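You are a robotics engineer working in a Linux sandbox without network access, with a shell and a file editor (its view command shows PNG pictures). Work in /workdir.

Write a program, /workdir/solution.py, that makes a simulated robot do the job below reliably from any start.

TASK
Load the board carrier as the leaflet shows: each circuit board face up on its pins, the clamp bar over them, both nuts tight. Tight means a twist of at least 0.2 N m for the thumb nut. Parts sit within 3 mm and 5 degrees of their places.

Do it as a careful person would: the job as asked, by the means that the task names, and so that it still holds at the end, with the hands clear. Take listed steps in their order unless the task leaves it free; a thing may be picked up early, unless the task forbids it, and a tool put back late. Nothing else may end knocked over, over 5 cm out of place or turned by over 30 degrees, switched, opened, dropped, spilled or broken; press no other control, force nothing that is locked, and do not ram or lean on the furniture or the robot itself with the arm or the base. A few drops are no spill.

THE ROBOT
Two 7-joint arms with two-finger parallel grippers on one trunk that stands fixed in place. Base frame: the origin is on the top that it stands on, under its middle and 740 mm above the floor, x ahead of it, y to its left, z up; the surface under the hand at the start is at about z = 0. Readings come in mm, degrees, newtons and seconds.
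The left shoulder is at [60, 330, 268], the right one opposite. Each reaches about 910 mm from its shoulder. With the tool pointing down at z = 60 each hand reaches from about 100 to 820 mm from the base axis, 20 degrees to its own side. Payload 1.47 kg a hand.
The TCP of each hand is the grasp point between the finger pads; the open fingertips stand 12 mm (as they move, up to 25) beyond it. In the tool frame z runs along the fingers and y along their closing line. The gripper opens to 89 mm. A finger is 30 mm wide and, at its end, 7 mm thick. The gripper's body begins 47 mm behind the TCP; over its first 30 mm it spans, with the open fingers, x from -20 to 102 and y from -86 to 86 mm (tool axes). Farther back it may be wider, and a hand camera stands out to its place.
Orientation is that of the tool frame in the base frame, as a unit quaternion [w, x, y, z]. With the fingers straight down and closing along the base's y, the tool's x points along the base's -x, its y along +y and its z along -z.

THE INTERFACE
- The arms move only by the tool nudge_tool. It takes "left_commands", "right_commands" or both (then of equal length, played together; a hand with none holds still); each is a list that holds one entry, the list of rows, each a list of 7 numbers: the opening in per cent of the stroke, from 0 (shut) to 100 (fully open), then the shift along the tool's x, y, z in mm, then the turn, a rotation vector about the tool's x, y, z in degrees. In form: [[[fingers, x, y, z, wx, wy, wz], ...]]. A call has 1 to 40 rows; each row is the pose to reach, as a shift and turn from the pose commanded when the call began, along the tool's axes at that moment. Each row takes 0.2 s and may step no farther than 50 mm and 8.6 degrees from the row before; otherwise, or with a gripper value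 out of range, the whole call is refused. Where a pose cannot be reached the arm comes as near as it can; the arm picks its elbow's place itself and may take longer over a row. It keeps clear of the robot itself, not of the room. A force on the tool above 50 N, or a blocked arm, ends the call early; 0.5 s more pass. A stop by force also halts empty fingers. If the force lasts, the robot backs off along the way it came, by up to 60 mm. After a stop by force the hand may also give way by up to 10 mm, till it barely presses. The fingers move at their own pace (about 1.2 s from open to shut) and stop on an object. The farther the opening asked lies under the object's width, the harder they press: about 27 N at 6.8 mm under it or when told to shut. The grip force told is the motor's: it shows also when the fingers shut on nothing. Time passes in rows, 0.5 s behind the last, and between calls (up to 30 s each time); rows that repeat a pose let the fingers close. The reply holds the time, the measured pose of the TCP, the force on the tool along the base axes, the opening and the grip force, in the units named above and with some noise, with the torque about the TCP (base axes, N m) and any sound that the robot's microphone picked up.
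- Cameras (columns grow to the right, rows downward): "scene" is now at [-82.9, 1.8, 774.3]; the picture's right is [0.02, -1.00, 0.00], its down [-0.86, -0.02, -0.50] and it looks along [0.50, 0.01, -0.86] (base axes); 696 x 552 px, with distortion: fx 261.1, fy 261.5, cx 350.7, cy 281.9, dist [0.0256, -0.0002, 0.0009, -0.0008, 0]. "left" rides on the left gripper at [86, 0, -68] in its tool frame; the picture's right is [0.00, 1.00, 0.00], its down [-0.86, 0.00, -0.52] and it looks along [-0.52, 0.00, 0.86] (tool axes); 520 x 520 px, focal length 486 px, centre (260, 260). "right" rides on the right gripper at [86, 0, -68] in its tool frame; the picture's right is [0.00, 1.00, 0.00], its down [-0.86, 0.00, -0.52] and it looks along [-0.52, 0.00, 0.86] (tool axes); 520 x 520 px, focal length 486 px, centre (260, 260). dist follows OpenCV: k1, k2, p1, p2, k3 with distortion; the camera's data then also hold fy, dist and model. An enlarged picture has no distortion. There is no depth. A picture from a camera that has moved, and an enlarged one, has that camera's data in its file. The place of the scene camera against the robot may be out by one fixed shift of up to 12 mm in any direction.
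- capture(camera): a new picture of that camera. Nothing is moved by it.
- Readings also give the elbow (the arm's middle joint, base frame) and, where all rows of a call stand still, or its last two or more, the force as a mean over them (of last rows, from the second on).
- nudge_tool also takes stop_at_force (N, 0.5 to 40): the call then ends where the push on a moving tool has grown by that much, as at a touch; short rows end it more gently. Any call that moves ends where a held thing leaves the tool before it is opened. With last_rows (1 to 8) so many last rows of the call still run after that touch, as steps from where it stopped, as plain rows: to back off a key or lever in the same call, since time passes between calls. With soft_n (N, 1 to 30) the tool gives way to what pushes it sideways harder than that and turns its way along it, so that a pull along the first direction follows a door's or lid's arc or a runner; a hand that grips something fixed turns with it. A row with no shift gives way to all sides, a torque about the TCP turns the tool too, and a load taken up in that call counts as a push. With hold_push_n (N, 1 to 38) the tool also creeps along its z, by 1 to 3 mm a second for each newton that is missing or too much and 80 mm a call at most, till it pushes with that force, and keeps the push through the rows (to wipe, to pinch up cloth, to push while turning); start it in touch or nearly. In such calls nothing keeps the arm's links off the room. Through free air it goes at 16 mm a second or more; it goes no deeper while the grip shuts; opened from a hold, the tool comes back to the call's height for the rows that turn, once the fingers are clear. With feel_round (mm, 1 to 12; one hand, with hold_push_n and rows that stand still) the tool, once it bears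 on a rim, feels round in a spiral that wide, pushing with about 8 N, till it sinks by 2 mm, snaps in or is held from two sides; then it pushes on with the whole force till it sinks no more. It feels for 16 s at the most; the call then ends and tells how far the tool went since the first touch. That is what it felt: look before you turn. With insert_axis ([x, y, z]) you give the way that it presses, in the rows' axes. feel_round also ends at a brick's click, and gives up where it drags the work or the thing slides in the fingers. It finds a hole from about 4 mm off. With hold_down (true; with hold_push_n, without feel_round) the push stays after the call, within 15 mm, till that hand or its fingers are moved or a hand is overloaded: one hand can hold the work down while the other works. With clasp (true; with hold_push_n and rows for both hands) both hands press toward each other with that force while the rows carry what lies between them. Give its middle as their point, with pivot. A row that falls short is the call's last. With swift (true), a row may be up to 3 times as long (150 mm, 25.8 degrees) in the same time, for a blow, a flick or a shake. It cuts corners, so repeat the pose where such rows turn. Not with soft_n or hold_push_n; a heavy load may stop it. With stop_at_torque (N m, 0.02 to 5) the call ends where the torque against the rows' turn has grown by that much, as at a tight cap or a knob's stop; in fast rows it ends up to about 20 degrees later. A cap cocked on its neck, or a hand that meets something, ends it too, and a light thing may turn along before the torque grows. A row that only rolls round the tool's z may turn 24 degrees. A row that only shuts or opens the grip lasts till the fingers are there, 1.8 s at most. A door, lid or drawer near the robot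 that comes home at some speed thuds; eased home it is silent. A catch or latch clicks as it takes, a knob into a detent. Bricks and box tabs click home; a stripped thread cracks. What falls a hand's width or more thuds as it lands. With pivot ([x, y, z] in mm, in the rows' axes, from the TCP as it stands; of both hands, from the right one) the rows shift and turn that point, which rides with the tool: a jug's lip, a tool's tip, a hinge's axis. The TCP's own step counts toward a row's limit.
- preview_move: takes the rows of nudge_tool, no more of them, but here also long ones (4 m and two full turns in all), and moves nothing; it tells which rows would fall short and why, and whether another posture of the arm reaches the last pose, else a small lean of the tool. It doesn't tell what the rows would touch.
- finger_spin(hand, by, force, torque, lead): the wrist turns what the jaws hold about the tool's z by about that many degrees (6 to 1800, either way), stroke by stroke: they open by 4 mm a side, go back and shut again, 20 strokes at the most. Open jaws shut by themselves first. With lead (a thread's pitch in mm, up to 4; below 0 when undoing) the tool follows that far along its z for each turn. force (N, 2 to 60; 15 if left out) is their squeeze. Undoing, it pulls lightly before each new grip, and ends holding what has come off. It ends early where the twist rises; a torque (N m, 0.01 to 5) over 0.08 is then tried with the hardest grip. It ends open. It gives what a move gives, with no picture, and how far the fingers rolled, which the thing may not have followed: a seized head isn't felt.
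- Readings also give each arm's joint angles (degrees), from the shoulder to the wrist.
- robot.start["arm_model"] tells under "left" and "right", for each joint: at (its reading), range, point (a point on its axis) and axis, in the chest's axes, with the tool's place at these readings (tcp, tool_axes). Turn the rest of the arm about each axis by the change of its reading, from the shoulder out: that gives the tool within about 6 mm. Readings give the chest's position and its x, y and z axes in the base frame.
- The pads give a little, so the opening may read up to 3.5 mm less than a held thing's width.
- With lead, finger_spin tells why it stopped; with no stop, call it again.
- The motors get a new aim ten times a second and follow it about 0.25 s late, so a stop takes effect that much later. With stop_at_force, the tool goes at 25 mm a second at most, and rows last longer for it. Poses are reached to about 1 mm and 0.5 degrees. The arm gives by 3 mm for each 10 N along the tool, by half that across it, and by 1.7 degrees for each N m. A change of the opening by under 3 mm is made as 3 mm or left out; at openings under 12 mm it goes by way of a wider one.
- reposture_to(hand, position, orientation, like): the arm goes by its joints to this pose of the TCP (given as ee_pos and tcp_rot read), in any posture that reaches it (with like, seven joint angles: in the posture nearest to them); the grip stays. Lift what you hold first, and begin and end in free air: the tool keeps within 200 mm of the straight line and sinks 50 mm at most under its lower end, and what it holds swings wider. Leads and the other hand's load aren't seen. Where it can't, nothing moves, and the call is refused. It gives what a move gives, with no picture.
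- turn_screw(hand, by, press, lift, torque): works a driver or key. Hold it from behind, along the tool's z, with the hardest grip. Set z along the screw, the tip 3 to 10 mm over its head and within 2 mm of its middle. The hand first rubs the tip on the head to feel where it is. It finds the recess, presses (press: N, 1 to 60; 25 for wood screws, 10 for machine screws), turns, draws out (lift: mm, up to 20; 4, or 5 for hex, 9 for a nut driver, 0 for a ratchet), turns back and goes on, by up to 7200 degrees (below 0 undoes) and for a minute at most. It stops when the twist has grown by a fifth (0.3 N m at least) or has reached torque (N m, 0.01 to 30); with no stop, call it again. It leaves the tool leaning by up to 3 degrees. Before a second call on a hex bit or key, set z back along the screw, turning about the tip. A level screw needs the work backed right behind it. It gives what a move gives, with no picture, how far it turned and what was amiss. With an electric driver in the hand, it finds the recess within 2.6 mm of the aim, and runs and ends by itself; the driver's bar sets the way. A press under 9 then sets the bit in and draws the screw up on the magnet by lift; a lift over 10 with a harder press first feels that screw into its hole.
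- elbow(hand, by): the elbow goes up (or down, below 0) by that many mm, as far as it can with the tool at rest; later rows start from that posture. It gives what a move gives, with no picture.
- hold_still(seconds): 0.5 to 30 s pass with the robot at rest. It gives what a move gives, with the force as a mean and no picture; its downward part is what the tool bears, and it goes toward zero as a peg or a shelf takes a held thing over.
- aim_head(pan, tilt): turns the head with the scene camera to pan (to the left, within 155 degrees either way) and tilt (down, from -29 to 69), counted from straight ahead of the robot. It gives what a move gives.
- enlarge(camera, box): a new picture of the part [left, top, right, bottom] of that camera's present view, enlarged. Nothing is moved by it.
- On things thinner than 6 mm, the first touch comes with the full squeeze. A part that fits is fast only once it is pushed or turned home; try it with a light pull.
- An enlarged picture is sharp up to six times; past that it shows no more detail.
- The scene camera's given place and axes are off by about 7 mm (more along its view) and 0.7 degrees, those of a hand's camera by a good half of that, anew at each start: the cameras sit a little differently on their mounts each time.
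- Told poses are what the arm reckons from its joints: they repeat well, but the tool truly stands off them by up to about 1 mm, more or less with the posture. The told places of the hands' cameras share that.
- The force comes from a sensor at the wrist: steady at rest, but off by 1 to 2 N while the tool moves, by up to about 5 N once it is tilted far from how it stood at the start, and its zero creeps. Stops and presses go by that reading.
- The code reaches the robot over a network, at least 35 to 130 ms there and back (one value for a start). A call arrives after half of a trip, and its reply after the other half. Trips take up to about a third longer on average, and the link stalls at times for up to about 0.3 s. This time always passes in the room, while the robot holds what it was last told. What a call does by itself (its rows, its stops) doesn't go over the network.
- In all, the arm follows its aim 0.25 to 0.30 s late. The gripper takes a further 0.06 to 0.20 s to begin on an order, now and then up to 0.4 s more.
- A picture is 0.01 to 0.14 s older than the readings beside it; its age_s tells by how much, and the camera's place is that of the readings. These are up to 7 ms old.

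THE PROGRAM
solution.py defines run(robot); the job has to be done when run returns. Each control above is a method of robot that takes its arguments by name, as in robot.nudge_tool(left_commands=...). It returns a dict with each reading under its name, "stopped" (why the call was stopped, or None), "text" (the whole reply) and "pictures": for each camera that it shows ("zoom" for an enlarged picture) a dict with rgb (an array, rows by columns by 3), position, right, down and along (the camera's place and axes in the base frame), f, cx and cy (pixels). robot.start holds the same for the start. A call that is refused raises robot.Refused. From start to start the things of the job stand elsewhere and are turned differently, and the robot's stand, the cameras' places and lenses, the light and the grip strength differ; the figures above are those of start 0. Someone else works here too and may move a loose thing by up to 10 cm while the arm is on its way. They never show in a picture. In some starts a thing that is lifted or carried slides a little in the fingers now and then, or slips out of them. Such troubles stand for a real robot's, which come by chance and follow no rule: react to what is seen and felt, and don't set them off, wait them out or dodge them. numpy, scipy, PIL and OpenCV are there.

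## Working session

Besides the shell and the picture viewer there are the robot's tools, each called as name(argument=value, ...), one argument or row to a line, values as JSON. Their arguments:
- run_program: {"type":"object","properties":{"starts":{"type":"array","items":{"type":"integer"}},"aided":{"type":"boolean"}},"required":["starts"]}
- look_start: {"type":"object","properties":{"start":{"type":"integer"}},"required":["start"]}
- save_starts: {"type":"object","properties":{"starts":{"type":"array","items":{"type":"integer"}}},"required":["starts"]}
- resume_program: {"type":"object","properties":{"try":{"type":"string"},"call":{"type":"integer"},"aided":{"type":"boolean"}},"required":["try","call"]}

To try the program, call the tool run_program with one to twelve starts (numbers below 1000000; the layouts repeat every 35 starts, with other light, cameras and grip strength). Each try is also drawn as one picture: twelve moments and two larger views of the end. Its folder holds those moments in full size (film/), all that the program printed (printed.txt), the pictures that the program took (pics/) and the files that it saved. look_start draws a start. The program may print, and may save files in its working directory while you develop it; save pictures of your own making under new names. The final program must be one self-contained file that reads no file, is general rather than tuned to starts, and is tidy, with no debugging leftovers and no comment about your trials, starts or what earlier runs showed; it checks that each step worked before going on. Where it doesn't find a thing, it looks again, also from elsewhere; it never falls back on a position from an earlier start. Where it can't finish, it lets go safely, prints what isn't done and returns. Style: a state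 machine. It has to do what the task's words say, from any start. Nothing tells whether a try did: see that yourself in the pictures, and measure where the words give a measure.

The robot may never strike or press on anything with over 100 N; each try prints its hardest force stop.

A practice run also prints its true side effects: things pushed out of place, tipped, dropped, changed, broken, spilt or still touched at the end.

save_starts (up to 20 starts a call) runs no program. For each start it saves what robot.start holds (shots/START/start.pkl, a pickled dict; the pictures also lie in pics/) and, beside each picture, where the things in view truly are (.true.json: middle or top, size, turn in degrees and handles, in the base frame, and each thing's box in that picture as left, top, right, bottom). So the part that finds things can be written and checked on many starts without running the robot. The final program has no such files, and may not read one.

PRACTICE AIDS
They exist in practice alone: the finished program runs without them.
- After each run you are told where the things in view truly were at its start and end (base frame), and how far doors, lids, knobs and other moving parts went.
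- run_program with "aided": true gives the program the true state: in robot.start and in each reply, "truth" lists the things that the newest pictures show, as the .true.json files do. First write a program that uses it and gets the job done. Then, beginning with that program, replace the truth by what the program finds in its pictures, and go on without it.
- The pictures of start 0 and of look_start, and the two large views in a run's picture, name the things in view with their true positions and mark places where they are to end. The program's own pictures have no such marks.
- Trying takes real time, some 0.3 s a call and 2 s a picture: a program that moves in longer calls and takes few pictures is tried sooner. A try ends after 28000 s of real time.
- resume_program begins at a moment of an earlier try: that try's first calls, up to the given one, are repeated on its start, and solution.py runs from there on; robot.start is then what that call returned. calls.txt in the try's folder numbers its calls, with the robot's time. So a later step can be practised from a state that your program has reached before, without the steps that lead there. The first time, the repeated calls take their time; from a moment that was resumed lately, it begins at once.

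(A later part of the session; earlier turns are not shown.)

```bash
cd /workdir; cat dev/p3.py
```

```text
# ---------------------------------------------------------------- the arms and the room

PARKED = np.array([70.0, 0.0, -60.0, 75.0, 0.0, 105.0, 0.0])
STROKE = 89.0
LEAST_ROOM = 6.0
ROLL_LIMIT = 155.0


class Setback(Exception):
    """A step didn't work."""


def tip_reach(opening):
    """How far the fingertips stand beyond the TCP."""
    return float(np.interp(opening, [0, 27, 34, 41, 50, 58, 67, 89],
                           [24.2, 25.0, 24.6, 24.1, 22.7, 21.3, 19.4, 12.3]))


def spins(axis, angles):
    return Rotation.from_rotvec(np.outer(angles, axis), degrees=True).as_matrix()


def times(matrices, vectors):
    return np.einsum('...ij,...j->...i', matrices, vectors)


class Chain:
    """The kinematics of an arm, for many postures at once."""

    def __init__(self, model, chest):
        self.range = np.array(model['range'], float)
        self.points = np.array(model['point'], float) + chest
        self.axes = np.array([axis / np.linalg.norm(axis) for axis in np.array(model['axis'], float)])
        self.tool = np.eye(4)
        self.tool[:3, :3], self.tool[:3, 3] = np.transpose(model['tool_axes']), model['tcp'] + chest
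        self.tool, self.points, self.axes = (a[0] for a in self.forward(-np.array([model['at']])))
        self.signs = np.sign(self.axes[np.arange(7), [2, 1, 2, 1, 2, 1, 2]])

    def forward(self, postures):
        """The tool's poses, and a point on each joint's axis and that axis."""
        frames, points, axes = np.tile(np.eye(4), (len(postures), 1, 1)), [], []
        for axis, point, angles in zip(self.axes, self.points, postures.T):
            points.append(frames[:, :3, :3] @ point + frames[:, :3, 3])
            axes.append(frames[:, :3, :3] @ axis)
            link = np.tile(np.eye(4), (len(postures), 1, 1))
            link[:, :3, :3] = spins(axis, angles)
            link[:, :3, 3] = point - link[:, :3, :3] @ point
            frames = frames @ link
        return frames @ self.tool, np.stack(points, 1), np.stack(axes, 1)

    def postures(self, pose):
        """The postures that reach a pose, by stepping through the last joint's range."""
        y_axis, z_axis = np.eye(3)[1:]
        shoulder, elbow, wrist, flange = self.points[[0, 3, 4, 6]]
        upper, fore = shoulder - elbow, wrist - elbow
        last = np.arange(-156.0, 157.0, 2.0)
        hand = pose @ inverse(self.tool)
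        link = hand[:3, :3] @ spins(self.axes[6], -last)
        span = times(link.transpose(0, 2, 1), shoulder - carry(hand, flange)) - (wrist - flange)
        cosine = (upper @ upper + fore @ fore - np.sum(span ** 2, 1)) / (
            2 * np.linalg.norm(upper) * np.linalg.norm(fore))
        bend = np.degrees(np.arctan2(upper[0], upper[2]) - np.arctan2(fore[0], fore[2])
                          - np.arccos(np.clip(cosine, -1, 1))) % 360
        folded = spins(y_axis, -bend) @ upper - fore
        sine = -span[:, 1] / (folded[:, 0] + 1e-9)
        roll = np.degrees(np.arcsin(np.clip(sine, -1, 1)))
        rolled = times(spins(z_axis, -roll), folded)
        pitch = wrap(np.degrees(np.arctan2(rolled[:, 0], rolled[:, 2]) - np.arctan2(span[:, 0], span[:, 2])))
        arm = link @ (spins(y_axis, bend) @ spins(z_axis, roll) @ spins(y_axis, pitch)).transpose(0, 2, 1)
        found = np.vstack([np.c_[
            np.degrees(np.arctan2(side * arm[:, 1, 2], side * arm[:, 0, 2])),
            side * np.degrees(np.arccos(np.clip(arm[:, 2, 2], -1, 1))),
            np.degrees(np.arctan2(side * arm[:, 2, 1], -side * arm[:, 2, 0])),
            bend, roll, pitch, last * self.signs[6]] * self.signs for side in (1, -1)])
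        inside = np.all((found > self.range[:, 0] + 8) & (found < self.range[:, 1] - 8), axis=1)
        return found[inside & np.tile((np.abs(cosine) < 0.97) & (np.abs(sine) < 0.9), 2)]


def gaps(balls, others):
    """For each set of balls (x, y, z, radius), its least distance from the others."""
    offsets = balls[..., :, None, :3] - others[..., None, :, :3]
    distances = np.sqrt(np.einsum('...i,...i->...', offsets, offsets))
    return (distances - balls[..., :, None, 3] - others[..., None, :, 3]).min(axis=(-1, -2))


class Room:
    """What the arms must keep off: the cabinet, the back wall, the leaflet and the head's post."""
    POST = np.array([(0, 0, 20, 54), (0, 0, 60, 45), (-40, 0, 100, 30), (-80, 0, 105, 35), (-110, 0, 774, 100)]
                    + [(x, y, 97, 12) for x in (10, 28, 45, 62) for y in (-15, 15)]
                    + [(22 - z / 4, 0, z, 26) for z in range(125, 700, 40)], float)

    def __init__(self):
        self.cabinet, self.leaflet, self.pan = 480.0, None, 3.0

    def post(self, pan):
        """Balls round the post, which turns with the head."""
        return np.c_[carry(pose_at(yaw=pan), self.POST[:, :3]), self.POST[:, 3]]

    def clearance(self, balls):
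        places, radii = balls[..., :3], balls[..., 3]
        distance = np.minimum(self.cabinet - places[..., 1], BENCH_FAR - places[..., 0])
        if self.leaflet is not None:
            face = carry(inverse(self.leaflet), places)
            behind = carry(inverse(level(self.leaflet, 0)), places)[..., 1] - LEAFLET_DEEP
            off = np.maximum.reduce([face[..., 2], behind, places[..., 2] - LEAFLET_TALL])
            beside = np.abs(face[..., 0]) - LEAFLET_WIDE / 2
            distance = np.minimum(distance, np.hypot(np.maximum(off, 0), np.maximum(beside, 0)))
        return np.minimum((distance - radii).min(axis=-1), gaps(balls, self.post(self.pan)))


@dataclass
class Plan:
    cost: float
    posture: np.ndarray


class Rig:
    """The robot, with its newest readings."""

    def __init__(self, robot):
        self.robot, self.readings, self.room = robot, robot.start, Room()
        self.arms = {side: Arm(self, side) for side in ('left', 'right')}

    def call(self, control, **arguments):
        try:
            reply = getattr(self.robot, control)(**arguments)
        except self.robot.Refused as refusal:
            raise Setback(f'{control} was refused: {refusal}') from refusal
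        if 'left_ee_pos' in reply:
            self.readings = reply
        return reply

    def picture(self, camera, box=None):
        if box is None:
            return self.call('capture', camera=camera)['pictures'][camera]
        return self.call('enlarge', camera=camera, box=[int(b) for b in box])['pictures']['zoom']


class Arm:
    """One arm with its gripper and its camera."""

    def __init__(self, rig, side):
        self.rig, self.side, self.out = rig, side, 1 if side == 'left' else -1
        self.chain = Chain(rig.readings['arm_model'][side], np.array(rig.readings['chest position']))
        self.fingers, self.aim = 100.0, self.pose   # as last commanded
        self.base = pose_at(*self.chain.points[0, :2])
        self.mount = np.eye(4)          # the camera's mounting error
        self.load = np.zeros((0, 4))    # balls round what is held, in the tool's frame

    def reading(self, name):
        return np.array(self.rig.readings[f'{self.side}_{name}'], float)

    @property
    def other(self):
        return self.rig.arms['right' if self.side == 'left' else 'left']

    @property
    def posture(self):
        return self.reading('joint angles')

    @property
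    def opening(self):
        return float(self.reading('opening'))

    @property
    def pose(self):
        pose = np.eye(4)
        pose[:3, :3] = Rotation.from_quat(np.roll(self.reading('tcp_rot'), -1)).as_matrix()
        pose[:3, 3] = self.reading('ee_pos')
        return pose

    def body(self, postures, opening, load):
        """The tool's poses, and balls round the arm's trunk end, its middle, the hand and the fingers."""
        tools, points, axes = self.chain.forward(np.atleast_2d(postures))
        shoulder, top, elbow, wrist = (points[:, i] for i in (1, 2, 3, 4))
        plate, housing, cuff = (self.out * d * axes[:, i] for i, d in ((1, -75), (3, 78), (5, 68)))
        upper, fore = top - shoulder, axes[:, 4] * -self.out

        def on_arm(*pairs):
            return np.stack([np.c_[place, np.full(len(place), radius)] for place, radius in pairs], 1)

        def on_tool(*groups):
            balls = np.vstack(groups)
            places = balls[:, :3] @ tools[:, :3, :3].transpose(0, 2, 1) + tools[:, None, :3, 3]
            return np.concatenate([places, np.broadcast_to(balls[:, 3:], (*places.shape[:2], 1))], -1)

        trunk = on_arm(*[(shoulder - (0, 0, down), 74) for down in (0, 60, 120, 180, 240)],
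                       *[(shoulder + plate + t * upper, 58) for t in (0, 0.22, 0.44)],
                       *[(shoulder + t * upper, 50) for t in (0.55, 0.78)])
        middle = on_arm((top, 50), (elbow, 52), (elbow + housing, 62),
                        ((elbow + housing + wrist - 240 * fore) / 2, 55),
                        *[(wrist - back * fore, 46) for back in (0, 130, 190, 250)],
                        (wrist + cuff, 46), (wrist + 0.8 * cuff - 70 * fore, 40))
        finger, knuckle = opening / 2 + 6, 40 + 0.3 * opening
        hand = on_tool([(0, s * knuckle, -62, 20) for s in (-1, 1)], [(3, s * 25, -75, 32) for s in (-1, 1)],
                       [(0, s * 16, -120, 38) for s in (-1, 1)], [(90, 0, -72, 26), (55, 0, -105, 16)],
                       [(0, 0, -168, 42), (0, -55, -162, 14), (0, 0, -210, 45), (0, 0, -250, 45)])
        fingers = on_tool([(x, s * finger, z, 12) for s in (-1, 1) for x in (-7, 7) for z in (12, -8)],
                          [(0, s * (finger + 3), -28, 19) for s in (-1, 1)], load)
        return tools, trunk, middle, hand, fingers

    def balls(self, posture):
        return np.vstack([group[0] for group in self.body(posture, self.opening, self.load)[1:]])

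    def clearance(self, postures, opening, load, other_posture):
        """The least room that each posture leaves, and the tool's poses."""
        tools, trunk, middle, hand, fingers = self.body(postures, opening, load)
        high, end = np.concatenate([middle, hand], 1), np.concatenate([hand, fingers], 1)
        moving = np.concatenate([trunk[:, 5:], middle, end], 1)
        return np.minimum.reduce([
            self.rig.room.clearance(moving), gaps(end, trunk), gaps(moving, self.other.balls(other_posture)),
            2 * ((high[..., 2] - high[..., 3]).min(axis=1) - STUD_TOP)]), tools

    def options(self, pose, opening, load):
        """The postures that reach a pose while the other arm is parked, and what each costs."""
        postures = self.chain.postures(pose)
        if not len(postures):
            return postures, np.zeros(0)
        room, _ = self.clearance(postures, opening, load, PARKED)
        beyond = np.maximum(np.abs(postures[:, [0, 2, 3, 6]]) - (120, 100, 164, 125), 0) / (20, 20, 5, 20)
        cost = (postures[:, 4] / 30) ** 2 + (np.maximum(50 - room, 0) / 14) ** 2 + (beyond ** 2).sum(axis=1)
        return postures, np.where(room > LEAST_ROOM, cost, np.inf)

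    def plan(self, poses, opening, load=np.zeros((0, 4)), near=None):
        """The best posture for the first pose from which the others are in easy reach, or None."""
        first, cost = self.options(poses[0], opening, load)
        weights = np.array([0.2, 1, 0.2, 1, 2, 1, 0.0])
        for pose in poses[1:]:
            postures, more = self.options(pose, opening, load)
            if not len(first) or not len(postures):
                return None
            changes = np.abs(first[:, None] - postures) @ weights
            cost = cost + more[changes.argmin(axis=1)] + (np.maximum(changes.min(axis=1) - 40, 0) / 10) ** 2
        if not np.isfinite(cost).any():
            return None
        change = np.abs(first - (self.posture if near is None else near))
        best = np.argmin(cost / len(poses) + change[:, :3].sum(axis=1) / 150)
        return Plan(float(cost[best] / len(poses)), first[best])

    def way_cost(self, postures):
        """What a way through these postures costs; infinite if it isn't clear."""
        path = np.vstack([np.linspace(a, b, int(np.abs(b - a).max() / 4) + 3)
                          for a, b in zip(postures, postures[1:])])
        room, tools = self.clearance(path, self.opening, self.load, self.other.posture)
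        heights = tools[:, 2, 3]
        if room.min() < min(LEAST_ROOM, room[0] - 1) or heights.min() < min(heights[0], heights[-1]) - 5:
            return np.inf
        rise = heights.max() - max(heights[0], heights[-1]) if len(self.load) else 0
        return len(postures) + (max(min(35, room[0], room[-1]) - room.min(), 0) / 8) ** 2 + rise / 20

    def stop_off(self, posture, pull, height):
        """A posture like this one, with the tool at a height and drawn toward the open middle."""
        pose = self.chain.forward(posture[None])[0][0]
        pose[:2, 3] += pull * ((350, 60 * self.out) - pose[:2, 3])
        pose[2, 3] = height
        postures, cost = self.options(pose, self.opening, self.load)
        if not np.isfinite(cost).any():
            return posture
        return postures[np.argmin(cost + np.abs(postures - posture).sum(axis=1) / 25)]

    def route(self, goal):
        """The postures by which to get to the goal."""
        start = self.posture
        if self.way_cost([start, goal]) < 3:
            return [goal]
        ends = self.chain.forward(np.array([start, goal]))[0][:, 2, 3]
        ways = [[goal]]
        for shares in ([0.5], [0.3, 0.7], [0.05, 0.5, 0.95]):
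            ways += [[self.stop_off(start + t * (goal - start), pull, np.interp(t, (0, 1), ends) + lift)
                      for t in shares] + [goal] for pull in (0, 0.3, 0.7) for lift in (5, 60, 180)]
            costs = [self.way_cost([start] + way) for way in ways]
            if min(costs) < len(shares) + 5:
                break
        if not np.isfinite(min(costs)):
            raise Setback(f'the {self.side} arm has no clear way')
        return ways[int(np.argmin(costs))]

    def reposture(self, posture):
        """Go by the joints to a posture. If that is refused, end higher up and come straight down."""
        pose = self.chain.forward(posture[None])[0][0]
        orientation = np.roll(Rotation.from_matrix(pose[:3, :3]).as_quat(), 1).tolist()
        for lift in (0, 15, 35, 70):
            try:
                reply = self.rig.call('reposture_to', hand=self.side, orientation=orientation,
                                      position=raised(pose, lift)[:3, 3].tolist(), like=posture.tolist())
            except Setback:
                dbg('print', 'refused', self.posture, posture, lift)
                continue
            dbg('go', self, posture, pose, reply)
            self.aim = self.pose if reply['stopped'] else raised(pose, lift)
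            if reply['stopped']:
                raise Setback(f'the {self.side} arm was stopped: {reply["stopped"]}')
            if lift:
                self.glide(pose)
            return
        raise Setback(f'the {self.side} arm finds no way')

    def go(self, goal):
        for posture in self.route(goal):
            self.reposture(posture)

    def park(self):
        parked = self.chain.forward(PARKED[None])[0][0]
        if np.abs(self.pose - parked).max() > 20 or np.abs(self.posture - PARKED)[3:].max() > 10:
            self.go(PARKED)

    def travel(self, plan):
        """Make way with the other arm and go to a planned posture."""
        self.other.park()
        self.go(plan.posture)
        reply = self.rig.call('hold_still', seconds=0.5)
        dbg('move', self, self.aim, reply)

    def nudge(self, steps, **options):
        rows = [[self.fingers, *map(float, step)] for step in steps]
        return self.rig.call('nudge_tool', **{f'{self.side}_commands': [rows]}, **options)

    def move(self, target, pace=20.0, **options):
        """Go straight to a pose nearby, `pace` mm a row. Gives why it stopped short, or None."""
        start = self.aim
        step = as_step(inverse(start) @ target)
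        count = int(np.clip(np.ceil(max(np.linalg.norm(step[:3]) / pace, np.linalg.norm(step[3:]) / 6)), 1, 38))
        reply = self.nudge(np.outer([*np.arange(1, count + 1) / count, 1], step), **options)
        dbg('move', self, target, reply)
        self.aim = target
        if reply['stopped']:
            share = step[:3] @ (inverse(start) @ self.pose)[:3, 3] / max(step[:3] @ step[:3], 1e-6)
            self.aim = start @ stepped(np.eye(4), np.clip(share, 0, 1) * step)
        if np.linalg.norm(self.aim[:3, 3] - self.pose[:3, 3]) > 3:
            self.aim = self.pose
        return reply['stopped']

    def glide(self, target, pace=20.0):
        """Go straight to a pose nearby through free air."""
        stopped = self.move(target, pace)
        if stopped or np.linalg.norm(self.pose[:3, 3] - target[:3, 3]) > 6:
            raise Setback(f'the {self.side} hand fell short: {stopped}')

    def rise(self, height):
        """Go straight up to a height."""
        if self.aim[2, 3] < height - 1:
            self.glide(raised(self.aim, height - self.aim[2, 3]))

    def free_roll(self, sense, opening, posture):
        """How far the hand can roll about its z from a posture: clockwise for 1, back for -1."""
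        angles = np.arange(0.0, 2 * ROLL_LIMIT, 5)
        postures = posture - np.outer(angles, np.eye(7)[6]) * self.out * sense
        room, _ = self.clearance(postures, opening, self.load[:0], PARKED)
        free = (room > LEAST_ROOM) & (-self.out * sense * postures[:, 6] <= ROLL_LIMIT)
        return float(angles[np.argmin(np.r_[free[1:], False])])

    def roll(self, angle, pitch=0.0, **options):
        """Roll about the tool's z, following a thread. Gives the angle gone, and why it stopped short."""
        count, wrist = int(np.ceil(abs(angle) / 24)), self.posture[6]
        shares = [*np.arange(1, count + 1) / count, 1, 1]
        reply = self.nudge(np.outer(shares, [0, 0, pitch * angle / 360, 0, 0, angle]), **options)
        if reply['stopped']:
            roughly = self.out * (wrist - self.posture[6])
            angle = roughly + wrap(yaw_of(inverse(self.aim) @ self.pose) - roughly)
        self.aim = self.aim @ pose_at(z=pitch * angle / 360, yaw=angle)
        dbg('roll', self, angle, reply)
        return angle, reply['stopped']

    def set_opening(self, opening):
        self.fingers = float(np.clip(opening / STROKE * 100, 0, 100))
        reply = self.nudge(np.zeros((3, 6)))
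        dbg('grip', self, opening, reply)

    def look(self):
        """A view of the hand's camera, without the fingers."""
        view = View(self.rig.picture(self.side), self.mount)
        inner, tip = self.opening / 2 - 0.5, tip_reach(self.opening) + 2
        for side in (-1, 1):
            view.hide(carry(self.pose, [(x, side * (inner + y), z) for x in (-17, 17) for y, z in (
                (0, tip), (10, tip), (17, tip - 14), (22, -20), (0, -20))]))
        dbg('view', self.side, view)
        return view
```

```bash
cd /workdir; sed -n 1,330p dev/p4.py
```

```text
# ---------------------------------------------------------------- the job

@dataclass
class Handling:
    width: float        # between the fingers
    depth: float        # of the fingertips under the thing's top
    floor: float        # the deepest that the corner of a leaning fingertip may go
    yaws: tuple         # of the hand against the thing
    tops: tuple         # heights at which its top may be found, the usual one first
    entry: float        # how far over its seat it meets the pins or studs
    aside: float        # how far along the tool's x the camera looks at it from
    lying: np.ndarray   # the spread of a fit when it lies free
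    gripped: np.ndarray  # and when it is between the fingers
    good: float         # the score from which it is believed to be seen
    fair: float         # and from which it is believed to be still there


BAR_TOP = PAD_TOP + BOARD_THICK + BAR_THICK
HANDLING = {
    **{kind: Handling(wide, 7.5, 10, (90, -90), (REST_TOP + BOARD_THICK, BOARD_THICK, PIN_TOP),
                      PIN_TOP - PAD_TOP, 0, ANYHOW, np.array([0.7, 20, 8, 12, 4, 1.5]), 0.85, 0.72)
       for kind, (wide, _) in BOARD_SIZES.items()},
    'bar': Handling(28, 9, 9, (0, 180), (BAR_THICK, BAR_TOP), STUD_TOP - BAR_TOP + BAR_THICK, 110,
                    np.array([20, 20, 8, 0.1, 3, 20]), np.array([0.01, 20, 8, 0.1, 12, 20]), 0.78, 0.7),
    'nut': Handling(26, 11.5, 15, tuple(range(0, 360, 30)), (NUT_TALL, NUT_TALL + BAR_TOP),
                    STUD_TOP - BAR_TOP, 0, np.array([20, 20, 8, 0.1, 0.1, 20]), ANYHOW, 0.62, 0.52)}
LOOK_HEIGHT = 60.0
SAFE_HEIGHT = 110.0
SEATED = 2.8                # how far over its seat a part may stop
FEELS = [(0, 0.7, 0), (0, -0.7, 0), (0.7, 0, 0), (-0.7, 0, 0), (0, 0, 0.3), (0, 0, -0.3),
         (1.6, 0, 0), (-1.6, 0, 0), (0, 1.6, 0), (0, -1.6, 0)]     # shifts and turns to try where it catches
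PITCH = 1.0
SNUG, TIGHT = 0.1, 0.32     # N m
PATIENCE = 7                # setbacks in a row
MOST_STEPS = 500


@dataclass(eq=False)
class Part:
    name: str
    kind: str
    seat: np.ndarray            # in the carrier's frame
    side: int = 0               # where it waits: 1 on the left, -1 on the right
    place: np.ndarray = None    # where it was last known to be
    seen: bool = False
    done: bool = False
    tight: bool = False

    @property
    def shape(self):
        return SHAPES[self.kind]

    @property
    def handling(self):
        return HANDLING[self.kind]

    def grip(self, yaw, lean):
        """The tool's pose, in the part's frame, when it holds the part."""
        depth = min(self.handling.depth, self.handling.floor - 15 * abs(np.sin(np.radians(lean))))
        return (pose_at(z=-depth, yaw=yaw) @ FINGERS_DOWN @ turned([0, lean, 0])
                @ pose_at(z=-tip_reach(self.handling.width)))

    def load(self, in_hand):
        """Balls round the part, in the tool's frame."""
        wide, long, _ = self.shape.size
        places = np.unique([(t * max(wide - long, 0) / 2, 0, -5) for t in np.linspace(-1, 1, 9)], axis=0)
        return np.c_[carry(in_hand, places), np.full(len(places), np.hypot(min(wide, long), long) / 2)]

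    def alike(self, pose):
        """This pose, and the others in which the part looks the same."""
        return [pose @ pose_at(yaw=yaw) for yaw in np.arange(0, 360, self.shape.period or 30)]

    def off(self, pose, other):
        """By how many mm and degrees two poses of the part differ."""
        step = min((as_step(inverse(other) @ each) for each in self.alike(pose)), key=lambda s: abs(s[5]))
        return np.linalg.norm(step[:3]), np.linalg.norm(step[3:] if self.shape.period else step[3:5])


def visit(pose, aside):
    """The tool's poses for work at a pose: where it looks from, the pose itself, and its way out."""
    return [pose @ pose_at(aside, 0, -LOOK_HEIGHT), pose, pose @ pose_at(z=-LOOK_HEIGHT)]


class State(Enum):
    SURVEY = auto()
    CALIBRATE = auto()
    LOCATE = auto()
    CHOOSE = auto()
    HUNT = auto()
    APPROACH = auto()
    GRASP = auto()
    CARRY = auto()
    INSERT = auto()
    STAGE = auto()
    WIND = auto()
    VERIFY = auto()
    RECOVER = auto()
    PUT_BACK = auto()
    FINISH = auto()


class Job:
    """The state machine. Each state is the method of its name, and gives the next state."""

    def __init__(self, robot):
        self.rig = Rig(robot)
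        self.arms = list(self.rig.arms.values())
        self.parts = [Part(f'{kind} board on pad {index + 1}', kind, pad_seat(index), side)
                      for index, (kind, _, _, side) in enumerate(PADS)]
        self.parts += [Part('clamp bar', 'bar', BAR_SEAT), Part('first nut', 'nut', nut_seat(-1)),
                       Part('second nut', 'nut', nut_seat(1))]
        self.boards, self.bar, self.nuts = self.parts[:-3], self.parts[-3], self.parts[-2:]
        self.part = self.arm = self.grip = self.in_hand = self.carrier = self.scene_error = None
        self.scene, self.scene_is_fresh = [], False
        self.misses = []        # kinds and places where a close look found no such part
        self.tried = []         # the arms and grips that the part has been gone for with, and where
        self.setbacks = 0
        self.free_twist = 0.0   # what the torque sensor reads with open fingers

    def run(self, state=State.SURVEY):
        for _ in range(MOST_STEPS):
            if state is State.FINISH:
                break
            dbg('state', state, self)
            try:
                state = getattr(self, state.name.lower())()
            except Setback as setback:
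                print(f'{state.name.lower()}: {setback}')
                self.setbacks += 1
                state = State.RECOVER if self.setbacks <= PATIENCE else State.FINISH
        dbg('state', State.FINISH, self)
        self.finish()

    def seat(self, part):
        return self.carrier @ part.seat

    def carrier_shape(self):
        return carrier_shape([i for i, board in enumerate(self.boards) if board.done])

    # ------------------------------------------------------------ finding

    def photograph(self):
        """The scene camera's whole view, and the bench in three enlarged pieces."""
        whole = View(self.rig.picture('scene'))
        views = [whole]
        for y in (-330, 40, 410):
            pixels = whole.project(np.array([(x, y + dy, 0) for x in (60, 700) for dy in (-210, 210)]))
            box = np.r_[np.maximum(pixels.min(0), 0), np.minimum(pixels.max(0), whole.clear.shape[::-1])]
            views.append(View(self.rig.picture('scene', box)))
        for view in views:
            view.camera = view.told @ (np.eye(4) if self.scene_error is None else self.scene_error)
            dbg('view', 'scene', view)
        return views

    def survey(self):
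        """Clear the view and find the carrier."""
        calibrated, room, left = self.scene_error is not None, self.rig.room, self.rig.arms['left']
        if not calibrated:
            room.cabinet = max(room.cabinet, (left.balls(left.posture) @ (0, 1, 0, 1)).max() + 15)
        for arm in self.arms:
            arm.park()
        if not calibrated:
            self.rig.call('aim_head', pan=room.pan, tilt=60 + 4 * (self.setbacks % 3))
        self.scene, self.scene_is_fresh = self.photograph(), True
        shape, views = self.carrier_shape(), self.scene[1:]
        found = [fit(shape, self.carrier, views, RESTING, 6.0)] if calibrated else []
        if not found or found[0].score < 0.8:
            found += search(shape, views, (120, 560, -280, 380), PLATE_TOP, RESTING if calibrated else SCENE)
        best = max(found, key=lambda sighting: sighting.score, default=None)
        dbg('fit', 'carrier', shape, best, self.scene[2])
        if best is None or best.score < 0.65:
            raise Setback("the carrier isn't seen")
        self.carrier = level(best.pose, PLATE_TOP) if calibrated else best.pose
        if calibrated:
            return State.LOCATE
        return State.SURVEY if self.turn_post_away() else State.CALIBRATE

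    def turn_post_away(self):
        """Choose another pan if the post's bracket would be in the way of turning a nut."""
        room = self.rig.room
        studs = np.array([(*self.seat(nut)[:2, 3], 97, 0) for nut in self.nuts])
        pan = next((pan for pan in (room.pan, 20, -20, 35, -35) if gaps(studs, room.post(pan)) > 54), room.pan)
        changed, room.pan = pan != room.pan, pan
        return changed

    def map_room(self):
        room, edge = self.rig.room, find_bench_edge(self.scene[0])
        leaflet = find_leaflet(self.scene[0], (420, 640, -300, 320))
        room.cabinet = 480.0 if edge is None else edge
        room.leaflet = room.leaflet if leaflet is None else leaflet
        dbg('print', 'room', room.cabinet, room.leaflet is not None and as_step(level(room.leaflet, 0)))

    def calibrate(self):
        """Learn how the three cameras sit, from their views of the empty carrier."""
        self.map_room()
        seen, self.carrier = self.carrier, level(self.carrier, PLATE_TOP)
        for arm in self.arms[::-1]:
            self.arm = arm
            self.calibrate_hand()
        self.scene_error = inverse(self.scene[0].told) @ self.carrier @ inverse(seen) @ self.scene[0].camera
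        dbg('print', 'scene error', as_step(self.scene_error))
        for view in self.scene:
            view.camera = view.told @ self.scene_error
        self.map_room()
        for part in self.parts:
            part.place = pose_at(y=400 * part.side) @ self.seat(part)
        self.setbacks = 0
        return State.LOCATE

    def calibrate_hand(self):
        arm, plans = self.arm, []
        for yaw in range(0, 360, 20):
            pose = pose_at(*self.carrier[:2, 3], 165 + 10 * self.setbacks, yaw) @ FINGERS_DOWN @ pose_at(x=70)
            plans += filter(None, [arm.plan([pose], STROKE)])
        plans = sorted((plan for plan in plans if plan.cost < 4), key=lambda plan: plan.posture[6])
        if len(plans) < 5:
            raise Setback(f"the {arm.side} hand can't get round the carrier")
        views, arm.mount = [], np.eye(4)
        for index in np.linspace(0, len(plans) - 1, 4).round().astype(int):
            arm.travel(plans[index])
            views.append(arm.look())
        shape = self.carrier_shape()
        found = search(shape, views[:1], around(self.carrier, 50), PLATE_TOP, RESTING, 1,
                       yaw_of(self.carrier) + np.arange(-4, 5))
        sighting, mount = calibrate(shape, level(found[0].pose if found else self.carrier, PLATE_TOP), views,
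                                    np.array([30, 30, 0.05, 0.01, 0.01, 20]),
                                    np.array([4, 4, 4, 0.4, 0.4, 0.4]), np.array([0.15] * 3 + [0.03] * 3))
        dbg('fit', 'carrier', shape, sighting, views[0])
        dbg('print', 'mount', arm.side, as_step(mount))
        if sighting.score < 0.75:
            raise Setback(f"the {arm.side} camera can't be calibrated")
        arm.mount, self.carrier = mount, sighting.pose

    def bench(self):
        """The region in which the parts may lie."""
        cabinet = self.rig.room.cabinet
        return 70, 700, max(cabinet - BENCH_WIDE, -580), min(cabinet, 660)

    def locate(self):
        """Check the boards that are in, and find the loose parts, in the scene camera's views."""
        views = self.scene[1:]
        for board in self.boards:
            if board.done and not self.bar.done:
                sighting = fit(board.shape, self.seat(board), views, LEVEL, 4.0)
                dbg('print', 'review', board.name, sighting.score, sighting.seen, board.off(sighting.pose, self.seat(board)))
                board.done = sighting.score > 0.7 and board.off(sighting.pose, self.seat(board))[0] < 2.5
        if self.rig.room.leaflet is not None:
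            for view in views:
                view.hide(carry(self.rig.room.leaflet, LEAFLET.corners() + (0, LEAFLET_LONG / 2, 0)))
        loose = [part for part in self.parts if not part.done]
        found = [(sighting, kind) for kind in SHAPES if any(part.kind == kind for part in loose)
                 for sighting in search(SHAPES[kind], views, self.bench(), HANDLING[kind].tops[0], RESTING, 6)]
        dbg('print', 'found', [(k[:3], *np.round(as_step(s.pose)[[0, 1, 5]]).astype(int).tolist(), round(float(s.score), 2)) for s, k in found if s.score > 0.8])
        known = [(part.kind, self.seat(part)) for part in self.parts if part.done] + self.misses
        poses = {kind: [] for kind in SHAPES}
        for sighting, kind in sorted(found, key=lambda pair: -pair[0].score):
            rivals = [place for other, place in known if (other == 'bar') == (kind == 'bar')]
            if sighting.score > 0.85 and sighting.seen > 0.5 and all(apart(sighting.pose, r) > 24 for r in rivals):
                poses[kind].append(sighting.pose)
                known.append((kind, sighting.pose))
        for kind in {part.kind for part in loose}:
            parts = [part for part in loose if part.kind == kind]
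            distances = np.array([[apart(part.place, pose) for pose in poses[kind]] for part in parts])
            pairs = dict(zip(*linear_sum_assignment(distances)))
            for index, part in enumerate(parts):
                part.seen = index in pairs
                part.place = poses[kind][pairs[index]] if part.seen else part.place
        return State.CHOOSE

    def sight(self, view, near, radius):
        """The pose of the part in a hand's view, within a radius of a pose; None if it isn't there."""
        part, handling = self.part, self.part.handling
        others = [self.seat(other) if other.done else other.place for other in self.parts
                  if other.kind == part.kind and other is not part and (other.done or other.seen)]
        found = [fit(part.shape, part.place, [view], handling.lying, reach) for reach in (2.5, 9.0)]
        if max(sighting.score for sighting in found) < 0.95:
            for top in handling.tops:
                found += search(part.shape, [view], around(near, radius), top, handling.lying)
        dbg('fit', part.kind, part.shape, max(found, key=lambda s: s.score * (s.seen > 0.45)), view)
        found = [s for s in found if s.score > handling.good and s.seen > 0.45 and tilt_of(s.pose) < 30
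                 and -3 < s.pose[2, 3] < 70 and all(apart(s.pose, other) > 12 for other in others)]
        if not found:
            return None
        pose = max(found, key=lambda sighting: sighting.score).pose
        if tilt_of(pose) > 3:
            return pose
        top = next((top for top in handling.tops if abs(top - pose[2, 3]) < 2), pose[2, 3])
        pose = fit(part.shape, level(pose, top), [view], LEVEL, 1.8).pose
        return level(pose, top)

    def hunt(self):
        """Look for the part with the hands' cameras, first where it was, then all over the bench."""
        _, _, right, left = self.bench()
        spots = [pose_at(x, y) for x in (170, 370, 570) for y in np.linspace(right + 100, left - 100, 6)]
        for spot in [self.part.place] + sorted(spots, key=lambda spot: apart(spot, self.part.place)):
            looks = [(arm.plan([pose_at(*spot[:2, 3], 210, yaw + 20 * self.setbacks) @ FINGERS_DOWN
                                @ pose_at(x=80)], STROKE), arm) for arm in self.arms for yaw in range(0, 360, 45)]
            looks = [(plan.cost + apart(spot, arm.base) / 100, plan, arm) for plan, arm in looks if plan]
            if not looks:
                continue
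            _, plan, self.arm = min(looks, key=lambda look: look[0])
            self.arm.set_opening(STROKE)
            self.arm.travel(plan)
            pose = self.sight(self.arm.look(), spot, 150)
            if pose is not None:
                self.part.place, self.part.seen, self.misses = pose, True, []
                return State.APPROACH
        raise Setback(f"the {self.part.name} isn't seen anywhere")

    # ------------------------------------------------------------ taking

    def choose(self):
        waiting = [part for part in self.parts if not part.done] + [nut for nut in self.nuts if not nut.tight]
        if not waiting:
            return State.FINISH
        self.part = waiting[0]
        if self.part is self.bar and not self.scene_is_fresh:
            return State.SURVEY
        if self.part.done:
            self.part.place = self.seat(self.part)
        return State.APPROACH if self.part.seen else State.HUNT

    def on_stud(self, pose):
        return self.part.kind == 'nut' and apart(pose, self.seat(self.part)) < 4 and pose[2, 3] < STUD_TOP + 25

    def stroke_cost(self, arm, posture):
        """What it costs that a nut can't be turned far from this posture."""
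        return -arm.free_roll(1, self.part.handling.width + 9, posture) / 100
```

```bash
cd /workdir; sed -n 331,640p dev/p4.py; cat dev/dbg.py dev/sum.sh dev/resume.py dev/off.py dev/build.py
```

```text
    def plan_delivery(self, arm, grip, goal, near):
        """The best plan for bringing the part, held thus, over a goal, and the pose it would get there."""
        choices, load = [], self.part.load(inverse(grip))
        for pose in self.part.alike(goal):
            plan = arm.plan(visit(pose @ grip, -30), self.part.handling.width + 9, load, near)
            if plan:
                plan.cost += abs(plan.posture[6] - near[6]) / 200
                plan.cost += self.stroke_cost(arm, plan.posture) if self.on_stud(goal) else 0
                choices.append((plan, pose))
        return min(choices, key=lambda choice: choice[0].cost, default=(None, None))

    def staging_place(self):
        return raised(self.seat(self.bar), NUT_TALL)

    def plan_pick(self):
        """Which arm takes the part, with what grip and from what posture. Upright if it can be."""
        part, handling, choices = self.part, self.part.handling, []
        tried = [way for way, place in self.tried if apart(place, part.place) < 8]
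        for leans in ([0], [15, -15], [28, -28]):
            for arm, yaw, lean in product(self.arms, handling.yaws, leans):
                grip = part.grip(yaw, lean)
                grasp = part.place @ grip
                plan = arm.plan(visit(grasp, handling.aside), handling.width + 18)
                if plan is None:
                    continue
                if self.on_stud(part.place):
                    onward = Plan(self.stroke_cost(arm, plan.posture), plan.posture)
                else:
                    goal = self.staging_place() if lean and part.kind == 'nut' else self.seat(part)
                    onward = self.plan_delivery(arm, grip, goal, plan.posture)[0]
                if onward:
                    effort = apart(grasp, arm.base) / 300 + 0.3 * (arm is not self.arm) + abs(lean) / 4
                    effort += 8 * tried.count((arm.side, yaw, lean))
                    choices.append((plan.cost + onward.cost + effort, (arm.side, yaw, lean), plan))
            choices.sort(key=lambda choice: choice[0])
            if choices and (choices[0][0] < 10 or self.on_stud(part.place)):
                break
        if not choices:
            raise Setback(f'the {part.name} is out of reach')
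        dbg('print', 'pick', [(round(float(c[0]), 1), *c[1]) for c in choices[:4]])
        return choices[0][1:]

    def approach(self):
        """Go over the part and take a close look."""
        part = self.part
        (side, yaw, lean), plan = self.plan_pick()
        self.arm, self.grip = self.rig.arms[side], part.grip(yaw, lean)
        self.tried.append(((side, yaw, lean), part.place))
        self.arm.set_opening(part.handling.width + 18)
        self.arm.travel(plan)
        view, expected = self.arm.look(), part.place
        pose = self.sight(view, expected, 25)
        if pose is None:
            self.misses.append((part.kind, expected))
            raise Setback(f"the {part.name} isn't where it was")
        if not part.shape.period:
            pose = pose_at(*pose[:3, 3], yaw_of(expected))
        part.place = min(part.alike(pose), key=lambda each: abs(wrap(yaw_of(each) - yaw_of(expected))))
        if part.kind != 'nut' and part.off(pose, self.seat(part))[0] < 5 and self.is_seated(view):
            return State.VERIFY
        return State.GRASP if max(part.off(pose, expected)) < 20 else State.APPROACH

    def grasp(self):
        arm, part, handling = self.arm, self.part, self.part.handling
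        grasp = part.place @ self.grip
        arm.glide(grasp @ pose_at(z=-24))
        if arm.move(grasp, 3, stop_at_force=4):
            # A fingertip has touched. Leave the room that the tips need as they close.
            arm.glide(arm.aim @ pose_at(z=tip_reach(arm.opening) - tip_reach(handling.width) - 0.2))
        view = arm.look()
        sighting = fit(part.shape, part.place, [view], handling.lying, 4.0)
        dbg('fit', 'between', part.shape, sighting, view)
        if sighting.score < handling.fair or part.off(sighting.pose, part.place)[0] > 4:
            raise Setback(f'the {part.name} has been moved')
        self.in_hand = inverse(arm.pose) @ part.place
        self.in_hand[1, 3] = 0
        if self.in_hand[2, 3] > tip_reach(handling.width) + 0.5:
            raise Setback(f"the fingers can't get down beside the {part.name}")
        self.squeeze()
        if self.on_stud(part.place):
            return State.WIND
        arm.load = part.load(self.in_hand)
        if arm.move(raised(arm.aim, 12), 5, stop_at_force=15):
            arm.load = arm.load[:0]
            raise Setback(f"the {part.name} doesn't come free")
        arm.glide(arm.aim @ pose_at(z=12 - LOOK_HEIGHT), 12)
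        return State.STAGE if part.kind == 'nut' and tilt_of(self.in_hand) > 3 else State.CARRY

    def is_gripped(self):
        return abs(self.arm.opening - self.part.handling.width) < 4

    def squeeze(self):
        self.free_twist = self.arm.reading('ft_torque')[2]
        self.arm.set_opening(self.part.handling.width - 9)
        if not self.is_gripped():
            raise Setback(f"the {self.part.name} isn't between the fingers")

    def let_go(self):
        self.arm.set_opening(self.part.handling.width + 9)
        self.arm.load = self.arm.load[:0]
        self.arm.glide(self.arm.aim @ pose_at(z=-LOOK_HEIGHT))

    # ------------------------------------------------------------ fitting

    def bring(self, goal):
        """Carry the part over a goal. Gives the pose that it is to get there."""
        plan, pose = self.plan_delivery(self.arm, inverse(self.in_hand), goal, self.arm.posture)
        if plan is None:
            raise Setback(f"the {self.part.name} can't be brought to its place")
        self.arm.travel(plan)
        return pose

    def lower(self, goal, entry):
        """Lower the held part to a goal till it touches. Gives how far over the goal it stays."""
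        target = goal @ inverse(self.in_hand)
        self.arm.glide(raised(target, entry + 4))
        self.arm.move(raised(target, -2.5), 1.5, stop_at_force=5)
        if not self.is_gripped():
            raise Setback(f'the {self.part.name} has slipped out')
        height = (self.arm.pose @ self.in_hand)[2, 3] - goal[2, 3]
        dbg('print', 'height', height)
        return height

    def measure_hold(self, view):
        """See how the part now sits in the fingers."""
        part, held = self.part, None
        for slide, reach in product([0] if part.kind == 'bar' else [0, 5, -5, 10, -10], (1.8, 4.0, 9.0)):
            start = self.arm.pose @ pose_at(x=slide) @ self.in_hand
            sighting = fit(part.shape, start, [view], part.handling.gripped, reach)
            if held is None or sighting.score > held.score + 0.04:
                held = sighting
        dbg('fit', 'held', part.shape, held, view)
        dbg('print', 'slid', as_step(inverse(self.arm.pose @ self.in_hand) @ held.pose))
        if held.score < part.handling.fair or not self.is_gripped():
            raise Setback(f"the {part.name} isn't seen in the hand")
        self.in_hand = inverse(self.arm.pose) @ held.pose
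        view.hide(carry(held.pose, part.shape.corners(2)))

    def measure_carrier(self, view):
        sighting = fit(self.carrier_shape(), self.carrier, [view], RESTING, 6.0)
        dbg('fit', 'carrier', self.carrier_shape(), sighting, view)
        if sighting.score < 0.55:
            raise Setback("the carrier isn't where it was")
        self.carrier = level(sighting.pose, sighting.pose[2, 3])

    def carry(self):
        self.bring(self.seat(self.part))
        return State.INSERT

    def insert(self):
        arm, part = self.arm, self.part
        view = arm.look()
        self.measure_hold(view)
        self.measure_carrier(view)
        if part.kind == 'nut' and (tilt_of(self.in_hand) > 4 or abs(self.in_hand[0, 3]) > 2):
            return State.STAGE
        heading = yaw_of(arm.pose @ self.in_hand)
        seat = min(part.alike(self.seat(part)), key=lambda pose: abs(wrap(yaw_of(pose) - heading)))
        height = self.lower(seat, part.handling.entry)
        if part.kind == 'nut':
            if not 1.5 < height < part.handling.entry + 2.5:
                raise Setback(f"the {part.name} doesn't find its stud")
            arm.move(raised(arm.aim, -0.8))
            part.place, arm.load = raised(seat, height), arm.load[:0]
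            return State.WIND
        for x, y, yaw in FEELS:
            if height > SEATED:
                height = self.lower(seat @ pose_at(x, y, 0, yaw), height - 2)
        if height > SEATED:
            raise Setback(f"the {part.name} doesn't go down")
        self.let_go()
        part.place = seat
        return State.VERIFY

    def set_down(self, goal):
        pose = self.bring(goal)
        self.lower(pose, 8)
        self.let_go()
        self.part.place = pose

    def stage(self):
        """Set a nut that is held askew down on the bar, to take it again upright."""
        self.set_down(self.staging_place())
        return State.APPROACH

    def is_seated(self, view):
        part = self.part
        sighting = fit(part.shape, part.place, [view], part.handling.lying, 6.0)
        if sighting.score > part.handling.fair:
            view = copy(view)
            view.clear = view.clear.copy()
            view.hide(carry(sighting.pose, part.shape.corners(2)))
        self.measure_carrier(view)
        distance, angle = part.off(sighting.pose, self.seat(part))
        dbg('fit', 'placed', part.shape, sighting, view)
        dbg('print', 'placed', distance, angle, sighting.pose[2, 3] - self.seat(part)[2, 3])
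        return (sighting.score > part.handling.fair and angle < 3.5
                and distance < (3.5 if part.kind == 'nut' else 2.5))

    def verify(self):
        self.scene_is_fresh = False
        if not self.is_seated(self.arm.look()):
            self.part.tight = False
            raise Setback(f"the {self.part.name} isn't in its seat")
        self.part.done, self.setbacks, self.misses, self.tried = True, 0, [], []
        return State.CHOOSE

    # ------------------------------------------------------------ the nuts

    def regrip(self):
        """Open, roll back as far as there is room, and take the nut again."""
        arm, opening = self.arm, self.part.handling.width + 9
        arm.set_opening(opening)
        back = arm.free_roll(-1, opening, arm.posture)
        if back < 10 or arm.roll(-back)[1]:
            raise Setback(f'there is no room to turn the {self.part.name}')
        self.squeeze()

    def screw(self, limit, target):
        """Turn the nut on, by `limit` degrees at most, till its twist reaches the target.

        Strokes are long while it runs free and short once it bears. Gives the angle and the twist.
        """
        arm, gone, twist, bearing_till = self.arm, 0.0, 0.0, 25.0 * self.part.done
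        while gone < limit - 1 and twist < target:
            room = min(arm.free_roll(1, self.part.handling.width + 9, arm.posture), limit - gone)
            if room < min(15, limit - gone):
                self.regrip()
                continue
            if gone < bearing_till:
                angle, stopped = arm.roll(min(room, 6), PITCH)
            else:
                angle, stopped = arm.roll(room, PITCH, stop_at_torque=SNUG)
            if not self.is_gripped():
                raise Setback(f'the {self.part.name} has left the fingers')
            gone += max(angle, 1)
            twist = arm.reading('ft_torque')[2] - self.free_twist
            if stopped or twist > SNUG / 2:
                bearing_till = gone + 25
        return gone, twist

    def wind(self):
        """Start the first nut, run the second one down, then tighten the two in turn."""
        nut, other = self.part, self.nuts[self.part is self.nuts[0]]
        turns_left = (nut.place[2, 3] - self.seat(nut)[2, 3]) / PITCH
        if not other.done:
            # A nut that is run down alone levers the bar off the other stud.
            self.screw(360 * min(4.5, turns_left - 1.5), SNUG)
        else:
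            target = TIGHT if nut.done else SNUG
            gone, twist = self.screw(360 * (turns_left + 3), target)
            dbg('print', 'wound', gone, twist)
            if twist < target:
                raise Setback(f"the {nut.name} doesn't get tight")
            nut.tight, other.tight = nut.done, other.tight and gone < 45
        nut.place = self.arm.pose @ self.in_hand
        self.let_go()
        return State.VERIFY

    # ------------------------------------------------------------ when something goes wrong

    def is_carrying(self):
        return self.arm is not None and len(self.arm.load) > 0 and self.is_gripped()

    def withdraw(self):
        """Take the hand up, open unless it still carries the part."""
        arm = self.arm
        if not self.is_carrying():
            if len(arm.load):
                self.part.place = level(arm.pose @ self.in_hand, self.part.handling.tops[0])
                arm.load = arm.load[:0]
            if self.part and arm.opening < self.part.handling.width + 7:
                arm.set_opening(self.part.handling.width + 9)
        arm.rise(SAFE_HEIGHT)

    def recover(self):
        if self.arm:
            self.withdraw()
        if self.is_carrying():
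            return State.CARRY if self.setbacks % 2 else State.PUT_BACK
        return State.SURVEY

    def put_back(self):
        self.set_down(self.part.place)
        return State.SURVEY

    def finish(self):
        """Set down what is still held, take the hands away and tell what isn't done."""
        steps = [self.withdraw] if self.arm else []
        steps += [self.put_back] if self.is_carrying() else []
        for step in steps + [arm.park for arm in self.arms]:
            try:
                step()
            except Setback as setback:
                print(f'finish: {setback}')
        undone = [f"the {part.name} isn't in place" for part in self.parts if not part.done]
        undone += [f"the {nut.name} isn't tight" for nut in self.nuts if nut.done and not nut.tight]
        print('Not done: ' + '; '.join(undone) if undone else 'The carrier is loaded.')


def run(robot):
    Job(robot).run()


# dev only
import pickle as _pickle
_n = [0]
np.set_printoptions(precision=2, suppress=True, linewidth=200)
_log = open('log.txt', 'w')
def _p(*a):
    print(*a, file=_log, flush=True)
_print = print
def print(*a, **k):
    if not k:
        _print(*a, file=_log, flush=True)
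    _print(*a, **k)
def dbg(what, *a):
    if what == 'print':
        _p('  ', *a)
    elif what == 'state':
        _p('STATE', a[0].name, a[1].part.name if a[1].part else '', 't=%.0f' % a[1].rig.readings['clock'], 'call', getattr(a[1].rig, '_calls', 0))
        if not hasattr(a[1].rig, '_calls'):
            rig = a[1].rig; rig._calls = 0; old = rig.call
            def call(control, **k):
                r = old(control, **k); rig._calls += 1
                if (r.get('stopped') and 'changed by as much' not in r['stopped']) or 'sound' in r.get('text', '').lower() or 'heard' in r.get('text', '').lower():
                    _p('   TEXT', control, [l for l in r['text'].split('\n') if not l.startswith(('left_', 'right_', 'chest', 'head', 'clock', 'left joints', 'right joints'))])
                return r
            rig.call = call
        try:
            j = a[1]
            _pickle.dump({k: v for k, v in j.__dict__.items() if k not in ('rig', 'scene', 'arm', 'arms', 'boards', 'bar', 'nuts')} | dict(
                readings={k: v for k, v in j.rig.readings.items() if k not in ('pictures', 'truth')}, state=a[0].name, arm=j.arm and j.arm.side, room=j.rig.room.__dict__,
                arms={s: {k: v for k, v in m.__dict__.items() if k not in ("rig", "chain")} for s, m in j.rig.arms.items()},
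                model={s: m.chain.__dict__ for s, m in j.rig.arms.items()},
                parts=[dict(p.__dict__) for p in j.parts], part=j.part and [p is j.part for p in j.parts].index(True)),
                open('job%03d.pkl' % j.rig._calls, 'wb'))
        except Exception as e:
            _p('no dump', e)
    elif what == 'go':
        arm, q, pose, r = a
        _p('   go', arm.side, pose[:3, 3].round(), 'q', q.round(), 'dq', np.abs(arm.posture - q).max().round(1), 'err', as_step(inverse(pose) @ arm.pose), r['stopped'] or '')
    elif what == 'move':
        arm, t, r = a
        _p('   move', t[:3, 3].round(1), 'err', np.r_[arm.pose[:3, 3] - t[:3, 3], as_step(inverse(t) @ arm.pose)[3:]], 'F', arm.reading('ft_force'), 'T', arm.reading('ft_torque'), 'o', arm.opening, (r['stopped'] or '')[:70], '' if r['stopped'] or np.linalg.norm(arm.pose[:3, 3] - t[:3, 3]) < 4 else [l for l in r['text'].split('\n') if not l.startswith(('left_', 'right_', 'chest', 'head', 'clock', 'left joints', 'right joints'))])
    elif what == 'roll':
        arm, ang, r = a
        _p('   roll %.0f' % ang, arm.pose[:3, 3], 'tilt %.2f' % tilt_of(arm.pose), 'o', arm.opening, arm.reading('grip_force'), 'F', arm.reading('ft_force'), 'T', arm.reading('ft_torque'), 'q', arm.posture.round(), (r['stopped'] or '')[:120])
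    elif what == 'grip':
        arm, o, r = a
        _p('   grip', o, '->', arm.opening, arm.reading('grip_force'), 'F', arm.reading('ft_force'), r['stopped'] or '')
    elif what == 'view':
        _n[0] += 1
        v = a[1]; v.name = 'v%03d_%s' % (_n[0], a[0])
        _pickle.dump(dict(picture=v.picture, camera=v.camera, clear=np.packbits(v.clear)), open(v.name + '.pkl', 'wb'))
    elif what == 'fit':
        name, shape, s, v = a
        if s is None: return
        _p('   fit', name, v.name, s.pose[:3, 3], 'yaw %.2f tilt %.2f score %.2f seen %.2f' % (yaw_of(s.pose), tilt_of(s.pose), s.score, s.seen))
        im = np.asarray(v.picture['rgb']).copy(); im[v.clear == 0] = im[v.clear == 0] // 2 + np.array([0, 30, 60], np.uint8)
        im = cv2.resize(im, None, fx=1.5, fy=1.5)
        pts, _, off, found = v.match(shape.edges, s.pose, 0.7)
        for p, o, f in zip(v.project(pts), off, found):
            cv2.circle(im, tuple(int(x) for x in ((p + 0.5) * 1.5 - 0.5) * 8), 10, (0, 255, 0) if f and abs(o) < 1.5 else (0, 120, 255), -1, cv2.LINE_AA, 3)
        cv2.imwrite('%s_%s.jpg' % (v.name, name), im[..., ::-1])
_view_init = View.__init__
def _init(self, picture, *a, **k):
    _view_init(self, picture, *a, **k); self.picture = picture; self.name = 'v'
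View.__init__ = _init
#!/bin/bash
# short digest of a run's log
for R in "$@"; do echo "=== $R $(grep -c . $R/log.txt) lines"; 
grep -v "^   \(roll\|grip\|move\|go\|fit\|slid\|review\|pick\|placed\|found\|height\|mount\|scene\|room\)\|^STATE" $R/log.txt | cut -c1-170 | sed 's/  */ /g'
echo -n "heights: "; grep "^   height" $R/log.txt | awk '{printf "%.1f ",$2}'; echo
echo -n "min scores: "; grep "^   fit" $R/log.txt | sed 's/.*fit \([a-z]*\) .*score \([0-9.]*\).*/\1 \2/' | awk '{if(!($1 in m)||$2<m[$1])m[$1]=$2} END{for(k in m)printf "%s %s, ",k,m[k]}'; echo
done
"""python dev/resume.py RUN CALL [STATE] -> dev/_resume.py to be appended by build.py"""
import sys,base64,zlib
run,call=sys.argv[1],int(sys.argv[2])
blob=base64.b64encode(zlib.compress(open(f'/workdir/runs/{run}/job{call:03d}.pkl','rb').read())).decode()
state=sys.argv[3] if len(sys.argv)>3 else None
open('/workdir/dev/_resume.py','w').write(f'''
def restore(robot):
    import base64,zlib
    d=_pickle.loads(zlib.decompress(base64.b64decode("{blob}")))
    def chain_init(self,model,chest): self.__dict__.update(model)
    Chain.__init__=chain_init
    start=dict(robot.start)
    if 'left_ee_pos' not in start: start=dict(robot.hold_still(seconds=0.5))
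    start['arm_model']=d.pop('model'); start.setdefault('chest position',[0,0,268])
    start.setdefault('pictures',{{}})
    class Wrap:
        Refused=robot.Refused
        def __getattr__(s,k): return getattr(robot,k)
    w=Wrap(); w.start=start
    job=Job(w)
    job.rig.room.__dict__.update(d.pop('room'))
    for s,m in d.pop('arms').items(): job.rig.arms[s].__dict__.update(m)
    for p,q in zip(job.parts,d.pop('parts')): p.__dict__.update(q)
    i=d.pop('part'); job.part=None if i is None else job.parts[i]
    a=d.pop('arm'); job.arm=a and job.rig.arms[a]
    d.pop('readings',None); state=d.pop('state'); job.__dict__.update(d)
    return job,State[{state!r} or state]
def run(robot):
    job,state=restore(robot); job.run(state)
''')
import sys; sys.path.insert(0,'/workdir/dev')
import load
from load import *
import __main__
for _k in ('Part','Room','Sighting','Plan'): setattr(__main__,_k,getattr(load,_k))
class Fake:
    class Refused(Exception): pass
def restore(run,call,start=0,q=None):
    d=pk(f'/workdir/runs/{run}/job{call:03d}.pkl')
    f=Fake(); f.start=dict(pk(f'/workdir/shots/{start}/start.pkl'))
    job=Job(f); job.rig.room.__dict__.update(d.pop('room'))
    for s,m in d.pop('model').items(): job.rig.arms[s].chain.__dict__.update(m)
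    for s,m in d.pop('arms').items(): job.rig.arms[s].__dict__.update(m)
    for p,x in zip(job.parts,d.pop('parts')): p.__dict__.update(x)
    i=d.pop('part'); job.part=None if i is None else job.parts[i]
    a=d.pop('arm'); job.arm=a and job.rig.arms[a]
    r=d.pop('readings',None)
    d.pop('state'); job.__dict__.update(d)
    if r: job.rig.readings=r
    else:
        for s,arm in job.rig.arms.items():
            qq=(q or {}).get(s,PARKED); pose=arm.chain.forward(np.array([qq],float))[0][0]
            f.start[s+'_joint angles']=list(qq); f.start[s+'_ee_pos']=list(pose[:3,3]); f.start[s+'_tcp_rot']=list(np.roll(Rotation.from_matrix(pose[:3,:3]).as_quat(),1)); f.start[s+'_opening']=arm.fingers*.89
    return job
import sys,glob
final='final' in sys.argv
s=''.join(open(f).read() for f in sorted(glob.glob('/workdir/dev/p[0-9].py')))
if final: s=''.join(l for l in s.splitlines(True) if not l.strip().startswith('dbg('))
else: s+=open('/workdir/dev/dbg.py').read()
for f in sys.argv[1:]:
    if f.endswith('.py'): s+='\n'+open(f).read()
open('/workdir/solution.py','w').write(s)
compile(s,'solution.py','exec'); print(len(s.splitlines()),'lines')
```

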